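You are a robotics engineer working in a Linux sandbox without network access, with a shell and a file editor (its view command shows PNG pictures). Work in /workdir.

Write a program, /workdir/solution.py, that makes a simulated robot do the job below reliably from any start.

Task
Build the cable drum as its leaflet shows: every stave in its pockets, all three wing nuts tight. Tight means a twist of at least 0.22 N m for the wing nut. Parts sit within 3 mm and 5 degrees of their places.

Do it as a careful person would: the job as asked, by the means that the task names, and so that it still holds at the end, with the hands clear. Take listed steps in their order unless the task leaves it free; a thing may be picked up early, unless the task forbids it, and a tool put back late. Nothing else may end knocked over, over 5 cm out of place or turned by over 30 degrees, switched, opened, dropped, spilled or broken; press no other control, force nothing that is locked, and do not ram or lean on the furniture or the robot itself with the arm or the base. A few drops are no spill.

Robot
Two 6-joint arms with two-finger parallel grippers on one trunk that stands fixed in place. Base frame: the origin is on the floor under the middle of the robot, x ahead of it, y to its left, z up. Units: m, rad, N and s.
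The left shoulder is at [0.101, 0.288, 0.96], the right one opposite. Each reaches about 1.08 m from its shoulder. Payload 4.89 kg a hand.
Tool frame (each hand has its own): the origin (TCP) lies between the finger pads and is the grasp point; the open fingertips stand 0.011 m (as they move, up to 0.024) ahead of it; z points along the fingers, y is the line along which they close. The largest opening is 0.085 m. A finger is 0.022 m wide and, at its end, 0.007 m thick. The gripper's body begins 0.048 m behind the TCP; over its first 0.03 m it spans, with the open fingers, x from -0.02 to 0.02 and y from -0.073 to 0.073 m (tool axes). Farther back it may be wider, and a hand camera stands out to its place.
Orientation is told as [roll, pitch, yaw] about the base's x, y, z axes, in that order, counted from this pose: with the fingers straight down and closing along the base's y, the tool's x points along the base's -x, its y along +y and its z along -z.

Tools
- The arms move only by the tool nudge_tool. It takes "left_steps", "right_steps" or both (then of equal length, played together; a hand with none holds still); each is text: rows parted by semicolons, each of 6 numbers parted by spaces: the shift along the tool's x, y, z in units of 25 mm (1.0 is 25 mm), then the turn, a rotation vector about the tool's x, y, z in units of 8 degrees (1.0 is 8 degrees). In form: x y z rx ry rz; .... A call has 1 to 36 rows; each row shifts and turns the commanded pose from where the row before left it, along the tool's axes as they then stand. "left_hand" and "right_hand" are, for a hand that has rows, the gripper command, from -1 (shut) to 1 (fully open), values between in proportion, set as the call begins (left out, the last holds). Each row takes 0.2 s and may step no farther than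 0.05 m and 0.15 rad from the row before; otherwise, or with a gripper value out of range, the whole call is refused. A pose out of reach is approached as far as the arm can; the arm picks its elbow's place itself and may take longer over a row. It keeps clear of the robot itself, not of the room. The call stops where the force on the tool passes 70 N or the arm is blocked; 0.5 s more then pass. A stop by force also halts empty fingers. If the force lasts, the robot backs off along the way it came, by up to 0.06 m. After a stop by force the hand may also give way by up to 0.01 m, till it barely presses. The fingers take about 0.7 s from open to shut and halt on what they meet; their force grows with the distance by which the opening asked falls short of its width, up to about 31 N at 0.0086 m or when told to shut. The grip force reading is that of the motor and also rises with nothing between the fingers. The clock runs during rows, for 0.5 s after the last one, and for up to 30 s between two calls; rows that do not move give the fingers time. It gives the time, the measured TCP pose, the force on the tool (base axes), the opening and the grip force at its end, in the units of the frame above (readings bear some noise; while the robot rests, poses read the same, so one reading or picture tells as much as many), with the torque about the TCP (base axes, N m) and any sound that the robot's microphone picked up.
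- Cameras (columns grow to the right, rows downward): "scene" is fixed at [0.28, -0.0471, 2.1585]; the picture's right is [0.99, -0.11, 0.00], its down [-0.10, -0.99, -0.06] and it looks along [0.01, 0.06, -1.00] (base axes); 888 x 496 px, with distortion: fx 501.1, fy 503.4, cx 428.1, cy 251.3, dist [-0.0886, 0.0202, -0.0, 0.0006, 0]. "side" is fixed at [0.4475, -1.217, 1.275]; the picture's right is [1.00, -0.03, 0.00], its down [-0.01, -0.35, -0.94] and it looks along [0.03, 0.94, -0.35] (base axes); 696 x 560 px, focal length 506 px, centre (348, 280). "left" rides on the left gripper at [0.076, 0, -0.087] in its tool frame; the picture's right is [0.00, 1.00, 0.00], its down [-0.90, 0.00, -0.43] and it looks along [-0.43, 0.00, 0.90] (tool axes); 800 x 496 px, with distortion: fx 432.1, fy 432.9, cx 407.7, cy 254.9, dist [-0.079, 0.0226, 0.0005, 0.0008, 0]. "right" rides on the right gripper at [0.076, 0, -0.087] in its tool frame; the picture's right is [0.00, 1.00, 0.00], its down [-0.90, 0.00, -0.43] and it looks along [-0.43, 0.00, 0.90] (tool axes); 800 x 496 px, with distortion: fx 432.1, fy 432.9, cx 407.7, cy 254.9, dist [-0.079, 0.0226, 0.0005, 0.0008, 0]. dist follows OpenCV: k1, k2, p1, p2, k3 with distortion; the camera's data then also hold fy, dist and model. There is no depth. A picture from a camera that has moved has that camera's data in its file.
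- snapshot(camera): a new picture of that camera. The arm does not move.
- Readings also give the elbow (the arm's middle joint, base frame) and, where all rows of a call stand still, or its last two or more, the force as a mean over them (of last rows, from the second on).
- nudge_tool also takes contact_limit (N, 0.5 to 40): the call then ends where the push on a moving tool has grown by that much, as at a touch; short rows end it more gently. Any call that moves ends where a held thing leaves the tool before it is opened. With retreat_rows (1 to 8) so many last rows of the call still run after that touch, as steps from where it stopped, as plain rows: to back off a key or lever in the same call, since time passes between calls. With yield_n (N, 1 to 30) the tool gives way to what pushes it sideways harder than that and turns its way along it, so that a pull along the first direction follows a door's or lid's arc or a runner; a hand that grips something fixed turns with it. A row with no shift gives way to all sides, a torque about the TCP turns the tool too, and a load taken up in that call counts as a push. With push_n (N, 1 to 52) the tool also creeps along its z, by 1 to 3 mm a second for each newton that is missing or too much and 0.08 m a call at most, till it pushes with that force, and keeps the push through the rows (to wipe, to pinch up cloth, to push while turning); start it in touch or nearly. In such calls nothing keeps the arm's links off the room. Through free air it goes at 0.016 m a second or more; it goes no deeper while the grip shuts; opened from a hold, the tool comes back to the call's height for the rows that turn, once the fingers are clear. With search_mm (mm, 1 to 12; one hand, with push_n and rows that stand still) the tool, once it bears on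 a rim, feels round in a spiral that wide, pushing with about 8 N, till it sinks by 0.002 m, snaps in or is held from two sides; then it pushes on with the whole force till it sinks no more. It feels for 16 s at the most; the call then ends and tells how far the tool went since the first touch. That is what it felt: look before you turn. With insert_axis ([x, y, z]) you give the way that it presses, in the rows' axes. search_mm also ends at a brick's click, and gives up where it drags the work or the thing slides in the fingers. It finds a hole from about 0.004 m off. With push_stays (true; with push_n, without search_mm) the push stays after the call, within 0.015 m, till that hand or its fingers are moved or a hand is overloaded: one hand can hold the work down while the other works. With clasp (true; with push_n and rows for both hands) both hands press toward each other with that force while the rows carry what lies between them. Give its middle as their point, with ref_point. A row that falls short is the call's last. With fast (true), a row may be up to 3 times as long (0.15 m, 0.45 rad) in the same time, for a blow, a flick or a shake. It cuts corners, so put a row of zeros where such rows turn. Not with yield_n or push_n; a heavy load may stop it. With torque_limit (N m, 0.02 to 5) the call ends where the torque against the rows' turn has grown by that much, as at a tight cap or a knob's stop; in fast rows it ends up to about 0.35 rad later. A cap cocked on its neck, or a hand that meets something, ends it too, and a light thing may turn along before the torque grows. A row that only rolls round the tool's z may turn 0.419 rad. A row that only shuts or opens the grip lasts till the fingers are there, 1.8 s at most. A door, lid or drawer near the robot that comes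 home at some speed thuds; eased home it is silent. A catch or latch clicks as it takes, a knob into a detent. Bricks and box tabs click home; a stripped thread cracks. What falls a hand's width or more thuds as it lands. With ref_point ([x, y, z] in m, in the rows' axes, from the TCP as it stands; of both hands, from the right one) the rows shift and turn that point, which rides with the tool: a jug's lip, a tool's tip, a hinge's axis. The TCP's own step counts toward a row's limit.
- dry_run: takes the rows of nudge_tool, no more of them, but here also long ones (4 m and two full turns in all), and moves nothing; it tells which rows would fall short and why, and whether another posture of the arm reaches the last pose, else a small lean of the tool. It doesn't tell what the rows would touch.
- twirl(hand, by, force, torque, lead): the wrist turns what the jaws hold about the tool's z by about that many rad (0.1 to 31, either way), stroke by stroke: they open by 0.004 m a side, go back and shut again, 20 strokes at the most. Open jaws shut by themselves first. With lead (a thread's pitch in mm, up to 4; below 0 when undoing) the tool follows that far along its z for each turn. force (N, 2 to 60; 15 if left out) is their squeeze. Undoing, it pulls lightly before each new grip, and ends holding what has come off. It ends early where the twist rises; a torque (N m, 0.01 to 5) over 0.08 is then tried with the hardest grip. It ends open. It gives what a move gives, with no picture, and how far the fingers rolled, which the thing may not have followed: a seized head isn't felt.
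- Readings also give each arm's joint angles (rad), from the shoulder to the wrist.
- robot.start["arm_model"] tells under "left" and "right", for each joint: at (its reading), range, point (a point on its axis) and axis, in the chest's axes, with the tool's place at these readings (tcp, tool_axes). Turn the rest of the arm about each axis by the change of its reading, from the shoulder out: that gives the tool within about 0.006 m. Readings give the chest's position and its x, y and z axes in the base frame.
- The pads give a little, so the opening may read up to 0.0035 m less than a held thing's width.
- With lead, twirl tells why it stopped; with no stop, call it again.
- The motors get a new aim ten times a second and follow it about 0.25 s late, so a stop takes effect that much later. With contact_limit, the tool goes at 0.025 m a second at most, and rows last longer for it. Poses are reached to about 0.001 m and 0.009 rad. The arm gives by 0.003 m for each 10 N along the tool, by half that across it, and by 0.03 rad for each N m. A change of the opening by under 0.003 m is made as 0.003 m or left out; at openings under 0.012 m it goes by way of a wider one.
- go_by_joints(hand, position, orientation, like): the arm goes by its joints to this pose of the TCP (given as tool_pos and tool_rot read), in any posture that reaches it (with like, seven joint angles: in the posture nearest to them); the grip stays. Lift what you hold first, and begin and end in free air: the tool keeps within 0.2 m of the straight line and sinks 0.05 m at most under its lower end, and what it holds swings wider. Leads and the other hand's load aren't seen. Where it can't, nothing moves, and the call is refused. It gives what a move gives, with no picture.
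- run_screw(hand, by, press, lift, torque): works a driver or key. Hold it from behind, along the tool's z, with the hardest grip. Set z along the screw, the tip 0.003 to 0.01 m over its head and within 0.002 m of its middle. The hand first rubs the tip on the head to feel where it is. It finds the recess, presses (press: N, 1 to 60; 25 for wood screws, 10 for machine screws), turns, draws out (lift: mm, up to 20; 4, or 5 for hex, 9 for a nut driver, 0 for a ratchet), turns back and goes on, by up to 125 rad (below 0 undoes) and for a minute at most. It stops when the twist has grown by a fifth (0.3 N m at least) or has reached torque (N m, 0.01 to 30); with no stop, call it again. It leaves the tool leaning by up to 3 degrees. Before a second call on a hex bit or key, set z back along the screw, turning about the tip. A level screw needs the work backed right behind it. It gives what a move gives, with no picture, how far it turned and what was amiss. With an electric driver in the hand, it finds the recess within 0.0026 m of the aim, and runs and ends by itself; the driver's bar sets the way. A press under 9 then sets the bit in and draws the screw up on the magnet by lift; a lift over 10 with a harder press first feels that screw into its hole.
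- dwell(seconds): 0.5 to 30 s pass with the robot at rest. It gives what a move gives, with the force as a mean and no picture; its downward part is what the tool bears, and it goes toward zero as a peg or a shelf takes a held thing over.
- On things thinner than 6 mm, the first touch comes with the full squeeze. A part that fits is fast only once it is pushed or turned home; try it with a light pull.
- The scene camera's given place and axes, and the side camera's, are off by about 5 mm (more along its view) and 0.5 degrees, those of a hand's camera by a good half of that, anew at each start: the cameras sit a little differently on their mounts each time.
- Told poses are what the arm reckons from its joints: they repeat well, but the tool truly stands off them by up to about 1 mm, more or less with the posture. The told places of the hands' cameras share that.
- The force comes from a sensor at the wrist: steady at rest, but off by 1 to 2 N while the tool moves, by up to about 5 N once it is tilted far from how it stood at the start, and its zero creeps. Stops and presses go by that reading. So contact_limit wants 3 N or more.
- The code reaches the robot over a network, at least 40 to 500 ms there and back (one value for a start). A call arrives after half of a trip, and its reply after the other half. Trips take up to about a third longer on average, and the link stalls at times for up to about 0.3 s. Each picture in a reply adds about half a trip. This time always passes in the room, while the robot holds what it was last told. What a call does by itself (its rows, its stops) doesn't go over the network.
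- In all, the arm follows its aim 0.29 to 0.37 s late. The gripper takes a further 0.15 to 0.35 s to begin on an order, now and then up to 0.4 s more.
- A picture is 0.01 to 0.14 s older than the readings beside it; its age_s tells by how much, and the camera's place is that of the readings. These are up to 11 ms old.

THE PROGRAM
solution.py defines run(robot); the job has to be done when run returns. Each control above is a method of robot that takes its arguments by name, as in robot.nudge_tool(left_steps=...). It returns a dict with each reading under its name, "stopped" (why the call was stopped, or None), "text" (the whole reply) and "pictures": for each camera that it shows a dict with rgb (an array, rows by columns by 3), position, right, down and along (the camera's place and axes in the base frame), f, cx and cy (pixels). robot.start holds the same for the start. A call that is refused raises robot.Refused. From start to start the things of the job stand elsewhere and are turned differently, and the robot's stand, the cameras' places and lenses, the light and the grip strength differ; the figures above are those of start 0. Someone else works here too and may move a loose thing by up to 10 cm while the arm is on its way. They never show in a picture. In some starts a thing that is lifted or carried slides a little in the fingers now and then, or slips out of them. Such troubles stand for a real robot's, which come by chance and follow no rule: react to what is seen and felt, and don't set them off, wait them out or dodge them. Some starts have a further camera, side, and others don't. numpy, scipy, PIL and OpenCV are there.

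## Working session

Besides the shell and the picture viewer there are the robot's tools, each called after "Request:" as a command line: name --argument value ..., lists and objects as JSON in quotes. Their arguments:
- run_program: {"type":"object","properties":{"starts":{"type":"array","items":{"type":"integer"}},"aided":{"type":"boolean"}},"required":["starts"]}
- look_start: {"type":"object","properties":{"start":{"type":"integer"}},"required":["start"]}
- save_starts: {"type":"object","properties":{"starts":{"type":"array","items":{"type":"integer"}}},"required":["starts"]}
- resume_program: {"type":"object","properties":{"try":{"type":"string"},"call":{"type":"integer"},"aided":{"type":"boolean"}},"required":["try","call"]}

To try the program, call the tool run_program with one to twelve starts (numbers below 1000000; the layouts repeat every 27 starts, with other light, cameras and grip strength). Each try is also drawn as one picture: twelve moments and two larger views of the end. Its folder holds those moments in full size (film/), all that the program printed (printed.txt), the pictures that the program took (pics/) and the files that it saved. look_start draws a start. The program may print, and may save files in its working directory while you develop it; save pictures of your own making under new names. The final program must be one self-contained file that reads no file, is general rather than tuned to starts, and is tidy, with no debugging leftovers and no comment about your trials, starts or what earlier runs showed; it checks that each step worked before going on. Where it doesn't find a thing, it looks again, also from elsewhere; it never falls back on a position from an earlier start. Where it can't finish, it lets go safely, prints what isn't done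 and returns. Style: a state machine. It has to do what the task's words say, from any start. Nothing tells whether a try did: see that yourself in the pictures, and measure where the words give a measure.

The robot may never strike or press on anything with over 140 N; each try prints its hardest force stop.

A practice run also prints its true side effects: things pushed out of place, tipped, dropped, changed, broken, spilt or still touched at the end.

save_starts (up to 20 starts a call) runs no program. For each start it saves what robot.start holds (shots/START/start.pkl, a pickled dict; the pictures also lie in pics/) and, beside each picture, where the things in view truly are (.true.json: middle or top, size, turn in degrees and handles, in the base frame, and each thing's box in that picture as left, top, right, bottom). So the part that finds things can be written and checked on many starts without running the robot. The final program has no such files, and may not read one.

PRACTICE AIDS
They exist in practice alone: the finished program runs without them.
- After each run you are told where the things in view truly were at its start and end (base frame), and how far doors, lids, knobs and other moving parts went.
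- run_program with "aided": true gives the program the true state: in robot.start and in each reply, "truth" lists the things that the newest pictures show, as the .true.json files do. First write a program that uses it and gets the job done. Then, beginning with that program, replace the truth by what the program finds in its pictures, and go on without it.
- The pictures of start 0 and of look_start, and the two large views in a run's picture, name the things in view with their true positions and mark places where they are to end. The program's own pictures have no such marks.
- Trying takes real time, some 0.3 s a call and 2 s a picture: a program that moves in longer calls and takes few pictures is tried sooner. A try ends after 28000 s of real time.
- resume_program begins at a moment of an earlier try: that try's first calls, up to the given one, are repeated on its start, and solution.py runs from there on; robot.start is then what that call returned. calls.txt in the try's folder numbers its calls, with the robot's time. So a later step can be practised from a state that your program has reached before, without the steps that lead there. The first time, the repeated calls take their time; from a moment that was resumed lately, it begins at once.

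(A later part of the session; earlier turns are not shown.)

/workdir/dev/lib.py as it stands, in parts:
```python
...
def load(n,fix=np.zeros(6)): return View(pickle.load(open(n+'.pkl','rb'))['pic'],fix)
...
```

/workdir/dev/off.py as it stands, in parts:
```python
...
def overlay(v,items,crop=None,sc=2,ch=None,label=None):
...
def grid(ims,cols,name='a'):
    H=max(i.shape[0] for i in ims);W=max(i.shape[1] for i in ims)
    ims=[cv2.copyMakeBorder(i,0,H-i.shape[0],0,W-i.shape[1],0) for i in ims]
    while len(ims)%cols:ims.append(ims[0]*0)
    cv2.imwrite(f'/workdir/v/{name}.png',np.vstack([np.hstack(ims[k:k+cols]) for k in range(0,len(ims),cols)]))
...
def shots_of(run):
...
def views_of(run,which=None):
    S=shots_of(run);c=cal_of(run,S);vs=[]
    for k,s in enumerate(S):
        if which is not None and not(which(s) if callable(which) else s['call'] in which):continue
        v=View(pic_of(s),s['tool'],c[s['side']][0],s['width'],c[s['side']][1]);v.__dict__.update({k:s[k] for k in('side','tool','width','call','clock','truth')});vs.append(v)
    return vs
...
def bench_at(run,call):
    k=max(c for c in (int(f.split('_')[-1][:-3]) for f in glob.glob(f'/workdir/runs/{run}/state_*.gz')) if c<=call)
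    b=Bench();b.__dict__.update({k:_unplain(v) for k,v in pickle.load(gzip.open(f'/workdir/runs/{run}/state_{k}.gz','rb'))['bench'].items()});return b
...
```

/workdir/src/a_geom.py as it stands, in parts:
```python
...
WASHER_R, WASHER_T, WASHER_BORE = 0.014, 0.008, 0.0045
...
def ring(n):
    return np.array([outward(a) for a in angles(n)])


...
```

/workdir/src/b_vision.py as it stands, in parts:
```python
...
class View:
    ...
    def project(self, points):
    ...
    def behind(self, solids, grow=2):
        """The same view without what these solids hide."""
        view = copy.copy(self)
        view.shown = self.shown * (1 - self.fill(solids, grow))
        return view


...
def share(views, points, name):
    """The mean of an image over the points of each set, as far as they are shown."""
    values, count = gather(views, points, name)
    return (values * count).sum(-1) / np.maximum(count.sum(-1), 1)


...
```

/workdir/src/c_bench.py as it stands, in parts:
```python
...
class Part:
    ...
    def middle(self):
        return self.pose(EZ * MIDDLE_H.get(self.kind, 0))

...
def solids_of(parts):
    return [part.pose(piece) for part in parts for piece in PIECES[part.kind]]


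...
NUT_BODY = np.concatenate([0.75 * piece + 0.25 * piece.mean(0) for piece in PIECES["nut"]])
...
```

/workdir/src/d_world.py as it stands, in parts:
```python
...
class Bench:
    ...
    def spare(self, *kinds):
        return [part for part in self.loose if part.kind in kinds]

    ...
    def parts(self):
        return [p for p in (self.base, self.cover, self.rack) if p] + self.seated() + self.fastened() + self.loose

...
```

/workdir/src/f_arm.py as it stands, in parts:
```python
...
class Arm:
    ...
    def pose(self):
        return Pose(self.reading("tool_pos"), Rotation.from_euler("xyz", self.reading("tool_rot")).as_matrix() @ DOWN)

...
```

View /workdir/v/a.png

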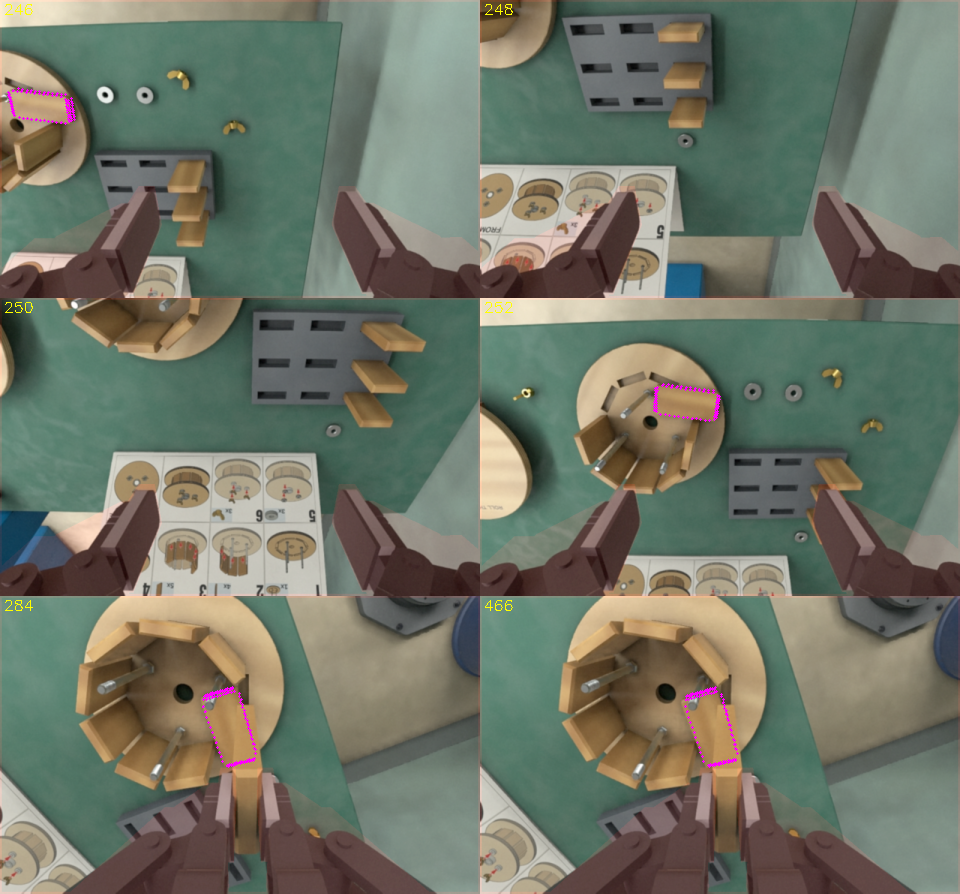

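```bash
cd /workdir; awk '/DROP cover/{f=1} f{print} /\[4[5-9][0-9]\] PICK.*washer/{if(f)exit}' runs/018_start30/debug.txt | grep -v "fit_nut\|  washer \|  nut \|  rack\|track" | sed 's/real [0-9]* //' | cut -c1-170 | awk 'NR<60' ; python3 - <<'E'
exec(open('/workdir/dev/off.py').read())
for s in shots_of('018_start30'):
    if 286<s['call']<440 and s['truth']:
        t=[(t['name'][:6],t['centre'],t.get('turn_deg',t.get('turn'))) for t in s['truth'] if 'flange' in t['name']]
        if s['call']%5==0 or s['call']>305 and s['call']<345: print(s['call'],t)
E
```

```text
!! DROP cover [288] [ 774. -162.  938.]
!! [291] SET_COVER: the cover has slipped
[291] RECOVER t 642.9 real 695
[293] SURVEY t 646.5 real 698
     [310] UPDATE 8 z 740.1 
        base [746.3  -7.9 755.1] [ 0.   0.  42.2] 
        cover [ 769.4 -122.7  830.1] [ 36.5 -11.9  22.6] 
        staves 0 {0, 1, 2, 3, 4, 5, 6, 7, 8} False set() set() set() set()
[310] PICK t 675.4 right cover [ 769.4 -122.7  830.1] [ 36.5 -11.9  22.6] grasp [ 771.3 -138.5  850.2] [ 141.9   -1.9 -175.4] 0.04 goal [ 810.6 -355.4  783.1] [ 0.   0.  
!! [313] PICK: the cover is not where it was
[313] RECOVER t 698.9 real 768
[314] SURVEY t 701.4 real 771
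     [330] UPDATE 7 z 740.1 
        base [746.3  -7.9 755.1] [ 0.   0.  42.2] 
        cover [ 769.6 -122.6  829.7] [ 36.3 -12.1  22.5] 
        staves 0 {0, 1, 2, 3, 4, 5, 6, 7, 8} False set() set() set() set()
[330] PICK t 725.3 right cover [ 769.6 -122.6  829.7] [ 36.3 -12.1  22.5] grasp [ 771.4 -138.3  849.9] [ 142.    -1.6 -175.5] 0.04 goal [ 810.6 -355.4  783.1] [ 0.   0.  
     [333] refit cover moved [ 0.3  0.4 -0. ] to [ 770.  -122.3  829.7] [ 36.3 -12.1  22.7]
     [334] feel False off [ 0.2 -0.6 -0.2] F [-2.0, 0.3, 1.6] w 0.06 load 
[338] STAGE t 760.8 real 843
     [340] held [-0.2  0.1 26.5] [-179.3    0.3  157.7]
     [342] feel True off [ 0.4 -0.2  7.9] F [-0.5, -1.5, -2.1] w 0.0368 load [ 811.  -355.6  783. ]
     [346] refit cover moved [-0.9  0.3  0. ] to [ 810.  -355.3  783.1] [ 0.   0.  22.4]
[346] SIGHT_BOLTS t 775.1 real 862
     [349] drum [745.6  -5.5 755.1] [ 0.   0.  42.3]
[349] PICK t 780.6 right cover [ 810.  -355.3  783.1] [ 0.   0.  22.4] grasp [ 810.  -355.3  808.7] [-180.    0.  120.] 0.04
     [351] refit cover moved [-0.4 -0.6  0. ] to [ 809.6 -355.9  783.1] [ 0.   0.  22.4]
     [352] feel False off [ 0.1 -0.  -0.1] F [-0.7, -1.1, 0.2] w 0.0604 load 
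[354] SET_COVER t 792.6 real 882
     [356] held [-0.1 -0.  25.9] [180.    0.1  97.9]
     [359] feel True off [-0.3  0.6 10.2] F [-0.9, -1.2, -1.5] w 0.0396 load [745.3  -5.  858.4]
     [360] held [-0.3 -0.1 25.9] [176.9  -0.   98.2]
     [363] feel True off [-0.1 -0.2 21.3] F [-1.8, -0.6, -1.1] w 0.0396 load [747.1  -5.6 869.4]
     [364] held [-0.3 -0.1 25.9] [176.7  -0.   98.4]
     [368] feel True off [-1.2 -0.  36.8] F [-1.3, -1.4, -4.5] w 0.0396 load [745.4  -4.1 884.9]
     [369] held [-0.6  0.  25.5] [173.7   1.3  98.8]
     [373] feel True off [ 0.1  0.1 10.3] F [-0.4, -1.6, -1.3] w 0.0392 load [744.8  -4.2 858.4]
     [374] held [-1.  -0.1 25.6] [170.7   1.3  99.5]
     [377] feel True off [ 0.2 -0.1 21. ] F [-0.8, -1.1, -0.4] w 0.0392 load [744.4  -5.5 869.1]
     [378] held [-1.1  0.  25.6] [170.7   1.2  99.9]
     [381] feel True off [ 0.6  0.2 21.2] F [-1.3, 0.1, -1.3] w 0.0392 load [745.4  -6.7 869.3]
     [382] held [-1.   0.1 25.6] [170.7   1.2 100. ]
     [385] feel True off [-0.   0.5 21. ] F [-1.6, -0.4, -2.0] w 0.0392 load [746.3  -6.5 869.1]
     [386] held [-0.9  0.2 25.6] [170.7   1.4 100. ]
     [389] feel True off [ 0.1 -0.3 38.9] F [-1.8, -0.9, -1.3] w 0.0392 load [748.9  -5.9 887. ]
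     [390] held [-1.  -0.1 25.6] [170.9   1.5 100.3]
     [393] feel True off [ 0.1  0.2 38.9] F [-2.0, -1.4, -1.4] w 0.0392 load [748.4  -3.6 887. ]
     [394] held [-1.  -0.1 25.5] [170.5   1.6 100.5]
     [397] feel True off [ 0.4 -0.2 39.1] F [-2.0, -1.3, -1.1] w 0.0392 load [747.6  -2.9 887.2]
     [398] held [-1.  -0.1 25.5] [170.5   1.7 100.5]
     [401] feel True off [-0.1 -0.5 38.9] F [-0.4, -0.6, -2.6] w 0.0392 load [745.5  -2.7 887. ]
     [402] held [-1.  -0.1 25.4] [170.6   1.7 100.7]
     [405] feel True off [ 0.6 -0.1 38.8] F [-0.6, -0.9, -2.0] w 0.0392 load [744.7  -2.8 886.9]
     [406] held [-1.  -0.1 25.3] [170.6   1.6 100.8]
     [411] feel True off [-0.  -0.4 38.7] F [-2.4, -1.3, -0.8] w 0.0392 load [742.9  -4.2 886.8]
     [412] held [-1.  -0.1 25.3] [170.7   1.7 100.8]
     [417] feel True off [-0.1  0.  38.8] F [0.2, -0.7, -2.4] w 0.0392 load [742.4  -5.5 886.9]
     [418] held [-1.  -0.1 25.3] [170.7   1.7 100.9]
!! [418] SET_COVER: the cover does not go into its place
295 [('bolted', [0.745, -0.006, 0.806], None), ('bushed', [0.77, -0.123, 0.829], None)]
306 [('bolted', [0.745, -0.006, 0.806], None), ('bushed', [0.77, -0.123, 0.829], None)]
308 [('bolted', [0.745, -0.006, 0.806], None), ('bushed', [0.77, -0.123, 0.829], None)]
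310 [('bolted', [0.745, -0.006, 0.806], None), ('bushed', [0.77, -0.123, 0.829], None)]
313 [('bolted', [0.745, -0.006, 0.806], None), ('bushed', [0.77, -0.123, 0.829], None)]
317 [('bolted', [0.745, -0.006, 0.806], None), ('bushed', [0.77, -0.123, 0.829], None)]
319 [('bolted', [0.745, -0.006, 0.806], None), ('bushed', [0.77, -0.123, 0.829], None)]
321 [('bolted', [0.745, -0.006, 0.806], None), ('bushed', [0.77, -0.123, 0.829], None)]
324 [('bolted', [0.745, -0.006, 0.806], None), ('bushed', [0.77, -0.123, 0.829], None)]
326 [('bolted', [0.745, -0.006, 0.806], None), ('bushed', [0.77, -0.123, 0.829], None)]
328 [('bolted', [0.745, -0.006, 0.806], None), ('bushed', [0.77, -0.123, 0.829], None)]
330 [('bolted', [0.745, -0.006, 0.806], None), ('bushed', [0.77, -0.123, 0.829], None)]
333 [('bolted', [0.745, -0.006, 0.806], None), ('bushed', [0.77, -0.123, 0.829], None)]
340 [('bolted', [0.745, -0.006, 0.806], None), ('bushed', [0.81, -0.356, 0.828], None)]
360 [('bolted', [0.745, -0.006, 0.806], None), ('bushed', [0.745, -0.005, 0.859], None)]
390 [('bolted', [0.745, -0.006, 0.806], None), ('bushed', [0.748, -0.006, 0.888], None)]
420 [('bolted', [0.745, -0.006, 0.806], None), ('bushed', [0.808, -0.356, 0.828], None)]
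435 [('bolted', [0.745, -0.006, 0.806], None), ('bushed', [0.81, -0.355, 0.783], None)]
```

```bash
cd /workdir; for s in 41 30; do echo == $s; awk '/DROP nut/{f=1} f{print}' runs/018_start$s/debug.txt | grep "^!!\|UPDATE\|  nut \|PICK" | sed 's/real [0-9]* //;s/grasp.*\] 0\./w0./' | cut -c1-140 | grep -v "has slipped" | awk '/UPDATE/{printf "%s", $0; next} /^        nut/{printf " %s", $0; n=1; next} {if(n)print ""; n=0; print}' | tr -s ' ' | head -36; done
```

```text
== 41
!! DROP nut [648] [ 699. -194. 936.]
 [669] UPDATE 8 z 739.4 nut [643.5 325.2 748. ] [ 90. 0. -126.9] nut [622.9 244.5 748. ] [ 90. 0. -135.8] [685] UPDATE 15 z 739.4 nut [643.5 325.2 748. ] [ 90. 0. -126.8] nut [622.8 244. 748. ] [ 90. 0. -135.3] [697] UPDATE 20 z 739.4 nut [643.5 325.2 748. ] [ 90. 0. -126.9] nut [622.9 244.5 748. ] [ 90. 0. -135.8] 
[697] PICK t 1479.1 left nut [630.2 236.9 748. ] [ 90. 0. -135.8] w0.038 goal [691.1 256. 743.7] [ 30. 0. 112.5]
[710] PICK t 1533.3 left nut [690.5 255.3 739.4] [ 0. -0. 110.9] w0.038
!! DROP nut [717] [690. 255. 937.]
 [737] UPDATE 7 z 739.4 nut [643.2 323.8 748. ] [ 90. 0. -127.5] nut [708.2 204.2 746.5] [119. 0. -48.5] [755] UPDATE 15 z 739.4 nut [643.4 324.8 748. ] [ 90. 0. -127.3] nut [708.1 204.4 746.5] [119. 0. -48.1] nut [ 720.2 -314.5 752.8] [ 0. 49. -14.4] 
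[755] PICK t 1627.2 left nut [714.9 210.6 751.6] [119. 0. -48.1] w0.038 goal [710.5 264.5 751.6] [119. 0. -45.]
[768] PICK t 1670.0 left nut [710.9 264.5 751.6] [119. 0. -44.6] w0.038 goal [706. 262.9 743.7] [ 30. 0. -22.5]
[781] PICK t 1697.5 left nut [706.4 263.7 739.4] [ 0. 0. -23.3] w0.038
!! DROP nut [787] [715. 238. 936.]
 [809] UPDATE 8 z 739.4 nut [642.9 324.7 748. ] [ 90. 0. -127.1] nut [627.7 177.1 749.9] [0. 0. 5.4] [825] UPDATE 15 z 739.4 nut [642.9 324.7 748. ] [ 90. 0. -127.1] nut [627.3 177.3 749.9] [0. 0. 6.4] [837] UPDATE 20 z 739.4 nut [642.9 324.7 748. ] [ 90. 0. -127.] nut [627.3 177.3 749.9] [0. 0. 6.4] 
[837] PICK t 1845.9 left nut [627.3 177.3 739.4] [0. 0. 6.4] w0.038
!! DROP nut [845] [628. 178. 937.]
 [865] UPDATE 7 z 739.4 nut [643.5 324. 748. ] [ 90. 0. -127.3] nut [670.8 181.1 750.1] [180. 0. 6.2] nut [ 893.9 -399.9 748. ] [90. 18. 0.] 
[865] PICK t 1919.5 left nut [670.8 181.1 760.6] [180. 0. 6.2] w0.038 goal [700. 260.9 758.9] [150. 0. -22.5]
[878] PICK t 1958.8 left nut [702.8 274.8 748. ] [ 90. -18. -23.] w0.038 goal [700. 270.9 743.7] [28.8 -8.9 -6.8]
!! [897] RECOVER: the nut is not where it was
 [916] UPDATE 8 z 739.4 nut [700.6 291.5 749.9] [ 0. 0. 83.5] nut [643.4 324.3 748. ] [ 90. 0. -127.3] [932] UPDATE 15 z 739.4 nut [700.6 291.6 749.9] [ 0. 0. 83.3] nut [643.4 324.3 748. ] [ 90. 0. -127.3] nut [ 719.7 -314.5 752.8] [ 0. 49. -14.] 
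[932] PICK t 2068.3 left nut [700.6 291.6 739.4] [ 0. 0. 83.3] w0.038
!! DROP nut [938] [705. 277. 937.]
== 30
!! DROP nut [729] [735. 129. 938.]
 [749] UPDATE 7 z 740.1 nut [692.3 295.2 748.7] [ 90. -0. 136.7] nut [759.1 251.3 748.7] [ 90. 0. -15.3] nut [ 892.9 -400.2 748.7] [90. 0. -0.9] 
[749] PICK t 1712.7 left nut [761.8 261.4 748.7] [ 90. 0. -15.3] w0.038 goal [748.8 258. 744.4] [30. 0. 90.]
[763] PICK t 1758.6 left nut [748. 257.8 740.1] [ 0. 0. 90.4] w0.038
!! DROP nut [769] [766. 131. 937.]
 [791] UPDATE 8 z 740.1 nut [692.3 295.2 748.7] [ 90. 18. 138.4] nut [ 778.2 -394.7 747.2] [119. 0. -14.3] nut [769.4 106. 864.6] [0. 0. 3.8] 
[791] PICK t 1815.7 left nut [769.4 106. 854.1] [0. 0. 3.8] w0.038
!! DROP nut [797] [771. 94. 937.]
 [817] UPDATE 7 z 740.1 nut [691.7 295.8 748.7] [ 90. 18. 137.4] nut [ 770.1 -300.6 750.6] [0. 0. 0.7] nut [777.7 96.6 864.6] [ 0. 0. 44.1] 
[817] PICK t 1882.5 left nut [777.7 96.6 854.1] [ 0. 0. 44.1] w0.038
!! DROP nut [823] [777. 74. 937.]
 [845] UPDATE 8 z 740.1 nut [691.8 295.6 748.7] [ 90. 18. 136.7] nut [778.5 72.5 864.6] [ 0. 0. 112.] nut [728.1 123.1 765.8] [180. 0. 1.3] 
[845] PICK t 1953.8 left nut [778.5 72.5 854.1] [ 0. 0. 112.] w0.016 goal [746. 240. 740.1] [ 0. 0. 135.]
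[858] PICK t 2001.0 left nut [746.4 239.7 740.1] [ 0. 0. 135.8] w0.038
!! DROP nut [865] [758. 170. 937.]
 [885] UPDATE 7 z 740.1 nut [691.8 296.1 748.7] [ 90. 18. 137.1] nut [761.2 154.2 750.6] [ 0. 0. 173.2] nut [ 737.8 -301.7 750.6] [0. 0. 1.3] 
[885] PICK t 2054.0 left nut [761.2 154.2 740.1] [ 0. 0. 173.2] w0.038 goal [746. 240. 740.1] [ 0. 0. 180.]
[899] PICK t 2096.5 left nut [745.6 239.7 740.1] [ 0. 0. -179.5] w0.038
```

```bash
cd /workdir; cat > /tmp/slips.py <<'E'
import glob,re,pickle,numpy as np,sys
def readlog(run):
    out=[];f=open(f'{run}/log.pkl','rb')
    while True:
        try: out.append(pickle.load(f))
        except Exception: return out
for run in sorted(glob.glob('runs/01[2-9]_start*')+glob.glob('runs/02*_start*')):
    try: txt=open(run+'/debug.txt').read().split('\n')
    except: continue
    L=None;last=-9
    for l in txt:
        m=re.match(r'!! DROP \w+ \[(\d+)\]',l)
        if m: last=int(m[1])
        m=re.match(r'!! \[(\d+)\] (\w+): the (\w+) has slipped',l)
        if m and int(m[1])-last>4:
            L=L or readlog(run);i=int(m[1]);n,k,r=L[i];h='left' if 'left_steps' in k else 'right'
            j=i
            while j>0 and L[j][1].get(h+'_hand')!=-1: j-=1
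            g=L[j][2]
            print(run[5:],i,m[2],m[3],'dt %.1f'%(r['clock']-g['clock']),'calls',i-j,'from',np.round(np.array(g[h+'_tool_pos'])*1000),'at',np.round(np.array(r[h+'_tool_pos'])*1000),'w',r[h+'_width'],str(r['stopped'])[:30])
E
python3 /tmp/slips.py
```

```text
012_start11 77 SET_STAVE stave dt 1.6 calls 1 from [875. 406. 845.] at [874. 406. 890.] w 0.0 stopped in row 5 (left hand): 
012_start4 365 SET_COVER cover dt 1.8 calls 1 from [ 811. -355.  807.] at [ 810. -355.  852.] w 0.0 stopped in row 5 (right hand):
012_start5 279 SET_WASHER washer dt 3.1 calls 2 from [762. 370. 765.] at [761. 370. 937.] w 0.0 stopped in row 4 (left hand): 
012_start5 300 SET_WASHER washer dt 1.4 calls 1 from [762. 370. 764.] at [761. 371. 810.] w 0.0 stopped in row 5 (left hand): 
013_start13 63 SET_STAVE stave dt 5.2 calls 2 from [820. 305. 845.] at [733. -32. 985.] w 0.0 stopped in row 14 (left hand):
013_start14 49 STAGE washer dt 2.1 calls 1 from [776. 142. 766.] at [776. 142. 811.] w 0.0 stopped in row 5 (left hand): 
014_start21 41 STAGE nut dt 4.1 calls 2 from [674. 103. 764.] at [671. 117. 936.] w 0.0 stopped in row 6 (left hand): 
014_start21 342 PICK nut dt 1.3 calls 1 from [ 637. -265.  764.] at [ 637. -265.  783.] w 0.0125 stopped in row 3 (right hand):
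014_start21 343 RECOVER nut dt 5.4 calls 2 from [ 637. -265.  764.] at [ 635. -263.  810.] w 0.0 None
014_start21 683 STAGE nut dt 8.5 calls 4 from [ 650. -309.  764.] at [ 649. -301.  781.] w 0.0 stopped in row 3 (right hand):
014_start23 77 SET_STAVE stave dt 5.8 calls 2 from [821. 306. 846.] at [750. -82. 986.] w 0.0 stopped in row 17 (left hand):
015_start1 249 START_NUT nut dt 5.4 calls 2 from [ 626. -139.  767.] at [ 645. -194.  830.] w 0.0 stopped in row 15 (right hand)
016_start48 421 STAGE nut dt 8.8 calls 5 from [698. 353. 763.] at [686. 344. 764.] w 0.0036 stopped in row 8 (left hand): 
016_start50 215 PICK washer dt 1.8 calls 1 from [726. 208. 765.] at [725. 208. 810.] w 0.0 stopped in row 5 (left hand): 
018_start41 41 STAGE washer dt 3.3 calls 2 from [631. -74. 766.] at [ 650. -241.  812.] w 0.0 stopped in row 5 (right hand):
018_start41 417 SET_WASHER washer dt 3.3 calls 2 from [ 645. -163.  765.] at [ 646. -161.  937.] w 0.0 stopped in row 5 (right hand):
018_start41 889 STAGE nut dt 9.3 calls 5 from [698. 262. 763.] at [702. 277. 762.] w 0.0036 stopped in row 8 (left hand): 
018_start46 68 SET_STAVE stave dt 5.4 calls 2 from [820. 162. 846.] at [772. -13. 988.] w 0.0 stopped in row 13 (left hand):
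018_start46 110 SET_STAVE stave dt 13.5 calls 4 from [694. 426. 840.] at [756. -78. 872.] w 0.0063 None
018_start46 111 RECOVER stave dt 14.6 calls 5 from [694. 426. 840.] at [756. -77. 876.] w 0.0 stopped in row 1 (left hand): 
```

```bash
cd /workdir; sed -n '/^Fit = /,$p' src/b_vision.py | head -5; sed -n 60,228p src/b_vision.py
```

```text
Fit = namedtuple("Fit", "pose support count")
ON_PLANE = np.array([0.004, 0.004, 0, 0, 0, 0.05])


def fit(views, shape, pose, slack, reaches=(6, 3, 2), frame=None):
        view.shown = self.shown * (1 - self.fill(solids, grow))
        return view


def gather(views, points, *names):
    """The mean of each named image at these points over the views that show them, and how many views do."""
    sums = np.zeros((len(names) + 1,) + np.shape(points)[:-1], np.float32)
    for view in views:
        pixels = view.project(points)
        shown = view.sample(view.shown, pixels) > 0.99
        sums += np.array([view.sample(view.images[name], pixels) for name in names] + [shown]) * shown
    return (*(sums[:-1] / np.maximum(sums[-1], 1)), sums[-1])


def share(views, points, name):
    """The mean of an image over the points of each set, as far as they are shown."""
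    values, count = gather(views, points, name)
    return (values * count).sum(-1) / np.maximum(count.sum(-1), 1)


# ---------------------------------------------------------------- shapes
def line(a, b, count, bright, margin=0.08):
    """Points of an edge, each with the edge's direction and the way to its brighter side."""
    a, b = np.array(a, float), np.array(b, float)
    return np.array([[a + (b - a) * t, unit(b - a), bright] for t in np.linspace(margin, 1 - margin, count)])


def circle(centre, radius, count, bright):
    return np.array([[centre + e * radius, np.cross(EZ, e), bright * e] for e in ring(count)])


def rectangle(pose, half_x, half_y, counts, bright):
    edges = []
    for s in (1, -1):
        edges.append(line(pose((-half_x, s * half_y, 0)), pose((half_x, s * half_y, 0)), counts[0], s * bright * pose.R[:, 1]))
        edges.append(line(pose((s * half_x, -half_y, 0)), pose((s * half_x, half_y, 0)), counts[1], s * bright * pose.R[:, 0], 0.25))
    return np.concatenate(edges)


class Drawing:
    """A part known by fixed edges, which show in one channel."""

    def __init__(self, channel, edges):
        self.channel, self.fixed = channel, np.concatenate(edges)

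    def edges(self, view, pose):
        return self.fixed


class Outline:
    """A part known by the outline of a few convex pieces."""

    def __init__(self, channel, pieces):
        self.channel, self.pieces = channel, pieces

    def edges(self, view, pose):
        eye = pose.inv()(view.camera.p)
        flats = [view.project(pose(p)).astype(np.float32) for p in self.pieces]
        orders = [cv2.convexHull(f, returnPoints=False).ravel() for f in flats]
        found = []
        for k, (piece, flat, order) in enumerate(zip(self.pieces, flats, orders)):
            others = [f[o] for j, (f, o) in enumerate(zip(flats, orders)) if j != k]
            for i, j in zip(order, np.roll(order, -1)):
                count = int(min(16, np.ceil(np.linalg.norm(flat[j] - flat[i]) / 4 - 0.3)))
                if count < 1:
                    continue
                along = unit(piece[j] - piece[i])
                inward = unit(np.cross(along, piece[i] - eye))
                inward *= np.sign(inward @ (piece.mean(0) - piece[i]))
                for t in (np.arange(count) + 0.5) / count:
                    pixel = tuple(map(float, flat[i] + (flat[j] - flat[i]) * t))
                    if all(cv2.pointPolygonTest(o, pixel, True) < -2 for o in others):
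                        found.append([piece[i] + (piece[j] - piece[i]) * t, along, inward])
        return np.array(found).reshape(-1, 3, 3)


class Block:
    """A convex part known by all the edges that face the camera."""

    def __init__(self, corners):
        hull = ConvexHull(corners)
        self.channel = "colour"
        self.creases = [(*corners[np.intersect1d(hull.simplices[i], hull.simplices[j])], hull.equations[[i, j]])
                        for i, near in enumerate(hull.neighbors) for j in near
                        if i < j and hull.equations[i, :3] @ hull.equations[j, :3] < 0.999]

    def edges(self, view, pose):
        eye, found = pose.inv()(view.camera.p), [np.zeros((0, 3, 3))]
        for a, b, planes in self.creases:
            count = int(min(12, np.linalg.norm(np.subtract(*view.project(pose([a, b])))) / 4))
            if count > 2 and (planes @ np.r_[eye, 1] > 0.001).any():
                found.append(line(a, b, count, unit(np.cross(b - a, a - eye))))
        return np.concatenate(found)


def finger_edges():
    """The light strip on each open finger and the far edges of its pad, in the tool frame."""
    half, tip, root = 0.0426, 0.011, -0.0265
    edges = []
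    for s in (1, -1):
        inner, outer = s * (half + 0.00144), s * (half + 0.0065)
        edges += [line((FINGER_HALF, inner, root), (FINGER_HALF, inner, tip - 0.002), 14, s * EY),
                  line((FINGER_HALF, outer, root), (FINGER_HALF, outer, tip - 0.002), 14, -s * EY),
                  line((FINGER_HALF, inner, root), (FINGER_HALF, outer, root), 7, EZ, 0.2),
                  line((-FINGER_HALF, s * half, root), (-FINGER_HALF, s * half, tip - 0.002), 14, EX),
                  line((-0.008, s * half, tip), (0.008, s * half, tip), 7, EZ)]
    return edges


def nut_pieces():
    """Origin in the middle of the base, z up the bore, x along the wings."""
    wing = np.array([[7.1, 3.0], [14.9, 7.4], [19.0, 14.3], [18.1, 20.1], [12.2, 21.2], [5.2, 10.0]]) / 1000
    hub = np.r_[ring(16) * 0.0086, ring(16) * 0.0072 + EZ * 0.0102]
    return [hub] + [np.array([[s * u, v, h] for u, h in wing for v in (-0.0022, 0.0022)]) for s in (1, -1)]


def stave_corners():
    """Origin in the middle, x along the width, y through the thickness, z along the length."""
    w, t, h = STAVE_W / 2, STAVE_T / 2, STAVE_L / 2
    return np.r_[box((-w, w), (-t, t), (BEVEL_L - h, h - BEVEL_L)), box((BEVEL - w, w - BEVEL), (BEVEL - t, t - BEVEL), (-h, h))]


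PIECES = {"stave": [stave_corners()], "nut": nut_pieces(), "washer": [cylinder(WASHER_R, 0, WASHER_T)],
          "cover": [cylinder(FLANGE_R, -FLANGE_T, 0, n=48), cylinder(BUSH_R, 0, BUSH_H)],
          "base": [cylinder(FLANGE_R, -FLANGE_T, 0, n=48)] + [cylinder(BOLT_R, 0, BOLT_H, b, 8) for b in BOLTS],
          "rack": [box((-RACK_HALF[0], RACK_HALF[0]), (-RACK_HALF[1], RACK_HALF[1]), (0, RACK_H))]}

FINGERS = Drawing("colour", finger_edges())
RIM = Drawing("red", [circle(ORIGIN, FLANGE_R, 90, -1)])
POCKET_RING = Drawing("red", [rectangle(p.at_height(0), POCKET_L / 2, POCKET_W / 2, (8, 3), 1) for p in POCKETS])
BASE = Drawing("red", [RIM.fixed, POCKET_RING.fixed, circle(ORIGIN, AXLE_R, 20, 1)])
COVER = Drawing("red", [RIM.fixed] + [circle(b, HOLE_R, 20, 1) for b in BOLTS])
BOLT_END = Outline("steel", [np.r_[cylinder(BOLT_R, 0, BOLT_OUT - 0.003), ring(24) * TIP_R + EZ * BOLT_OUT]])
BOLT_ENDS = Outline("steel", [BOLT_END.pieces[0] + b + EZ * COVER_H for b in BOLTS])
RACK = Outline("bare", PIECES["rack"])
RACKED = Drawing("red", [rectangle(s.raised(STAVE_L / 2), (STAVE_W - BEVEL) / 2, (STAVE_T - BEVEL) / 2, (6, 2), -1) for s in SLOTS]
                 + [rectangle(s.at_height(RACK_H), POCKET_L / 2, POCKET_W / 2, (6, 2), 1) for s in SLOTS])
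WASHER = Drawing("steel", [circle(EZ * WASHER_T, WASHER_R - 0.0002, 48, -1), circle(EZ * WASHER_T, WASHER_BORE, 20, 1)])
NUT = Outline("brass", PIECES["nut"])
STAVE = Outline("brass", PIECES["stave"])
STAVE_CLOSE = Block(stave_corners())


# ---------------------------------------------------------------- fitting shapes to pictures
def seek(view, shape, pose, reach):
    """Look across each of the shape's edges for the strongest step in the picture."""
    edges = shape.edges(view, pose)
    if len(edges):
        edges = edges[view.sample(view.shown, view.project(pose(edges[:, 0]))) > 0.99]
    if not len(edges):
        return np.zeros((0, 3)), np.zeros((0, 2)), np.zeros((0, 2)), 0
    pixels = view.project(pose(edges[:, 0]))
    along = unit(view.project(pose(edges[:, 0] + 1e-4 * edges[:, 1])) - pixels)
    normal = along[:, ::-1] * (1, -1)
    side = ((view.project(pose(edges[:, 0] + 1e-4 * edges[:, 2])) - pixels) * normal).sum(1)
    normal[side < 0] *= -1
    steps = np.arange(-reach - 1.5, reach + 1.6, 0.5)
    lines = pixels[:, None] + steps[None, :, None] * normal[:, None]
    profile = np.mean([view.sample(view.images[shape.channel], lines + k * along[:, None]) for k in (-1.2, 0, 1.2)], axis=0)
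    slope = profile[:, 2:] - profile[:, :-2]
    if slope.ndim == 3:
        slope = np.linalg.norm(slope, axis=2)
    rows, peak = np.arange(len(slope)), slope[:, 1:-1].argmax(1) + 1
    before, top, after = slope[rows, peak - 1], slope[rows, peak], slope[rows, peak + 1]
    offset = steps[peak + 1] + 0.25 * (before - after) / np.minimum(before - 2 * top + after, -1e-6)
    good = (top > 2.5) & (top >= before) & (top >= after)
    return edges[good, 0], (pixels + normal * offset[:, None])[good], normal[good], len(edges)
```

```bash
cd /workdir; sed -n 1,58p src/b_vision.py; cat > /tmp/v4.py <<'E'
exec(open('/workdir/dev/off.py').read())
V=views_of('018_start34',lambda s:281<s['call']<=329)
P=np.array([0.762,0.311,0.753]);ims=[]
for v in V:
    q=v.project(P[None])[0]
    if 30<q[0]<770 and 30<q[1]<466: ims.append(overlay(v,[],(q[0]-40,q[1]-30,q[0]+40,q[1]+30),3,label=v.call))
grid(ims,4)
E
OMP_NUM_THREADS=1 python3 /tmp/v4.py
```

```text
# ---------------------------------------------------------------- pictures
MAT = np.array([0.63, 1.0, 0.83])               # colour of the bench mat once a camera's cast is taken out
CHANNELS = {"red": (1, 0, 0),                   # wood against the mat and against holes
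            "bare": (1, -MAT[0], 0),            # anything but the mat
            "warm": (0.5, 0.5, -(1 + MAT[0]) / (2 * MAT[2])),       # wood and brass against the mat
            "brass": (0.3, 0.3, -1)}            # brass and staves against the flanges


class View:
    """One picture of a hand camera, with the camera's pose in the base frame."""

    def __init__(self, picture, tool=Pose(), mount=CAMERA, width=OPEN, balance=(1, 1, 1)):
        self.rgb = cv2.GaussianBlur(picture["rgb"] * np.array(balance, np.float32), (0, 0), 0.7)
        self.focal = np.array([picture["f"], picture.get("fy", picture["f"])], float)
        self.centre = np.array([picture["cx"], picture["cy"]], float)
        self.dist = np.array(picture.get("dist", np.zeros(5)), float)
        self.tool, self.camera = tool, tool @ mount
        self.images = {name: self.rgb @ np.array(weights, np.float32) for name, weights in CHANNELS.items()}
        light = cv2.GaussianBlur(self.rgb.max(2), (0, 0), 0.8) + 6
        bare, warm = (cv2.GaussianBlur(self.images[name], (0, 0), 0.8) / light for name in ("bare", "warm"))
        red, _, blue = cv2.split(cv2.GaussianBlur(self.rgb, (0, 0), 0.8))
        amber = np.clip(14 * (0.52 - blue / (red + 1)), -1, 1)      # staves and nuts are more amber than the flanges
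        masks = {"is_warm": warm > 0.2, "is_grey": (bare > 0.13) & (warm <= 0.2), "is_mat": (bare <= 0.13) & (warm <= 0.2),
                 "is_amber": (warm > 0.2) & (amber > 0.3), "is_wood": (warm > 0.2) & (amber <= 0.3)}
        self.images.update({name: mask.astype(np.float32) for name, mask in masks.items()}, colour=self.rgb, amber=amber,
                           steel=100 * self.rgb.min(2) / (light + 2))
        self.shown = 1 - self.fill([tool(s) for s in finger_solids(width)], 1)
        self.shown[:3], self.shown[-3:], self.shown[:, :3], self.shown[:, -3:] = 0, 0, 0, 0

    def project(self, points):
        q = (np.asarray(points) - self.camera.p) @ self.camera.R
        depth = np.maximum(q[..., 2], 1e-3)
        x, y = np.clip(q[..., 0] / depth, -3, 3), np.clip(q[..., 1] / depth, -3, 3)
        r = x * x + y * y
        k1, k2, p1, p2, k3 = self.dist
        gain = 1 + r * (k1 + r * (k2 + r * k3))
        return np.stack([x * gain + 2 * p1 * x * y + p2 * (r + 2 * x * x),
                         y * gain + p1 * (r + 2 * y * y) + 2 * p2 * x * y], -1) * self.focal + self.centre

    @staticmethod
    def sample(image, pixels):
        grid = np.asarray(pixels, np.float32)
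        flat = grid.reshape(-1, grid.shape[-2], 2)
        values = cv2.remap(image, flat[..., 0], flat[..., 1], cv2.INTER_LINEAR, borderValue=0)
        return values.reshape(grid.shape[:-1] + image.shape[2:])

    def fill(self, solids, grow):
        """Mask of convex solids, given by their corners in the base frame."""
        mask = np.zeros(self.rgb.shape[:2], np.uint8)
        for corners in solids:
            hull = cv2.convexHull(np.round(self.project(corners) * 8).astype(np.int32))
            cv2.fillConvexPoly(mask, hull, 1, shift=3)
        return cv2.dilate(mask, np.ones((2 * grow + 1,) * 2, np.uint8)).astype(np.float32)

    def behind(self, solids, grow=2):
        """The same view without what these solids hide."""
```

View /workdir/v/a.png

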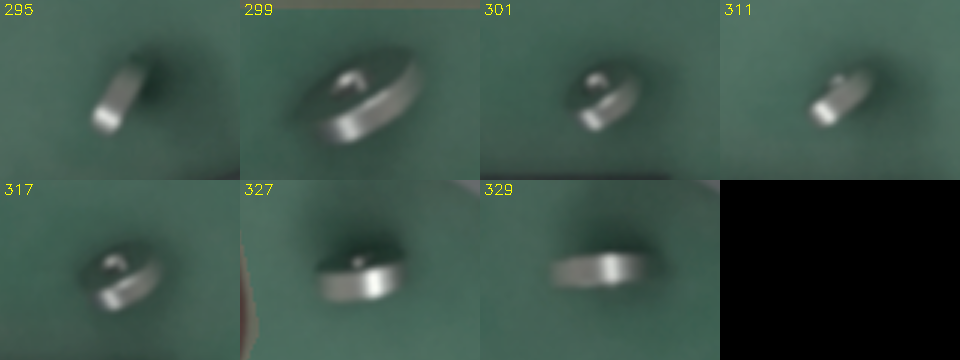

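```bash
cd /workdir; cat > /tmp/v5.py <<'E'
exec(open('/workdir/dev/off.py').read())
def stats(V,b,p):
    hiding=[s for s in solids_of([q for q in b.parts() if q.kind!='nut']) if s[:,2].max()>b.z+0.003];V=[v.behind(hiding) for v in V]
    c=np.array([*p.middle[:2],b.z+WASHER_T])
    return '%.2f/%.2f/%.2f'%(share(V,p.pose(NUT_BODY),'is_amber'),share(V,p.pose(NUT_BODY),'is_warm'),share(V,np.r_[c+ring(40)*0.027,c+ring(40)*0.032],'is_warm'))
runs=[('018_start41',737,755),('018_start41',847,865),('018_start30',731,749),('018_start30',771,791),('018_start30',799,817),('018_start30',825,845),('018_start30',867,885)]
runs+=[(os.path.basename(r),0,19) for r in sorted(glob.glob('runs/01[3-8]_start*'))[int(sys.argv[1])::2] if os.path.exists(r+'/state_19.gz')]
for run,a,c in runs[7*int(sys.argv[1]):]:
    b=bench_at(run,c);V=views_of(run,lambda s:a<s['call']<=c)
    print(run,c,*[f"{(p.middle[:2]*1000).round().astype(int).tolist() if a else ''} {stats(V,b,p)}" for p in b.spare('nut')],flush=True)
E
export OMP_NUM_THREADS=1; python3 /tmp/v5.py 0 > /tmp/a0.txt & python3 /tmp/v5.py 1 > /tmp/a1.txt; wait; cat /tmp/a0.txt /tmp/a1.txt
```

```text
018_start41 755 [643, 325] 0.96/1.00/0.00 [708, 204] 0.88/1.00/0.00 [720, -315] 0.15/1.00/0.23
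018_start41 865 [643, 324] 0.87/1.00/0.00 [671, 181] 0.83/0.97/0.00 [894, -400] 0.44/1.00/0.28
018_start30 749 [692, 295] 0.84/0.99/0.00 [759, 251] 0.94/0.99/0.00 [893, -400] 0.43/1.00/0.31
018_start30 791 [692, 295] 0.93/1.00/0.00 [778, -395] 0.50/0.97/0.39 [769, 106] 0.00/0.00/0.14
018_start30 817 [692, 296] 0.89/1.00/0.00 [770, -301] 0.50/0.91/0.42 [778, 97] 0.00/0.00/0.03
018_start30 845 [692, 296] 0.93/1.00/0.00 [779, 72] 0.00/0.00/0.00 [728, 123] 0.00/0.00/0.11
018_start30 885 [692, 296] 0.86/1.00/0.00 [761, 154] 0.94/1.00/0.08 [738, -302] 0.49/0.93/0.33
013_start13 19  0.91/1.00/0.00  0.85/1.00/0.00  0.97/1.00/0.00
013_start15 19  0.91/1.00/0.00  0.87/1.00/0.00  0.93/1.00/0.00
013_start17 19  0.97/1.00/0.00  0.83/1.00/0.16  0.83/0.96/0.00
013_start19 19  0.73/1.00/0.00  0.87/1.00/0.00  0.90/1.00/0.00
014_start21 19  0.80/1.00/0.00  0.62/0.93/0.00  0.69/1.00/0.00
014_start23 19  0.90/1.00/0.00  0.99/1.00/0.00  0.86/1.00/0.00
015_start1 19  0.49/0.88/0.00  0.73/0.99/0.00  0.63/0.94/0.00
016_start48 19  0.72/1.00/0.00  0.60/0.92/0.00  0.85/1.00/0.00
016_start51 19  0.66/1.00/0.00  0.59/0.91/0.00  0.80/0.99/0.00
017_start29 19  0.96/1.00/0.00  0.96/1.00/0.05  0.92/1.00/0.00
017_start37 19  0.94/1.00/0.00  0.84/1.00/0.00  0.96/1.00/0.00
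018_start30 19  0.89/0.99/0.00  0.77/0.99/0.00  0.97/1.00/0.00
018_start41 19  0.87/1.00/0.00  0.81/1.00/0.00  0.95/1.00/0.00
013_start16 19  0.85/1.00/0.00  0.98/1.00/0.00  0.85/1.00/0.00
013_start18 19  0.71/1.00/0.00  0.84/1.00/0.00  0.93/1.00/0.00
013_start20 19  0.97/1.00/0.00  0.95/1.00/0.00  0.90/1.00/0.00
014_start22 19  0.73/0.92/0.00  0.97/1.00/0.00  0.78/1.00/0.00
014_start24 19  0.62/1.00/0.00  0.77/1.00/0.00  0.95/1.00/0.00
015_start25 19  0.88/0.99/0.00  0.95/1.00/0.00  0.62/0.98/0.00
016_start50 19  0.99/1.00/0.00  0.82/0.93/0.00  0.90/1.00/0.00
016_start52 19  0.72/1.00/0.00  0.53/0.89/0.00  0.89/1.00/0.00
017_start40 19  0.83/1.00/0.00  0.79/1.00/0.00  0.89/1.00/0.00
018_start34 19  0.95/1.00/0.04  0.81/1.00/0.00  0.89/1.00/0.00
018_start46 19  0.77/1.00/0.00  0.92/1.00/0.00  0.94/1.00/0.00
```

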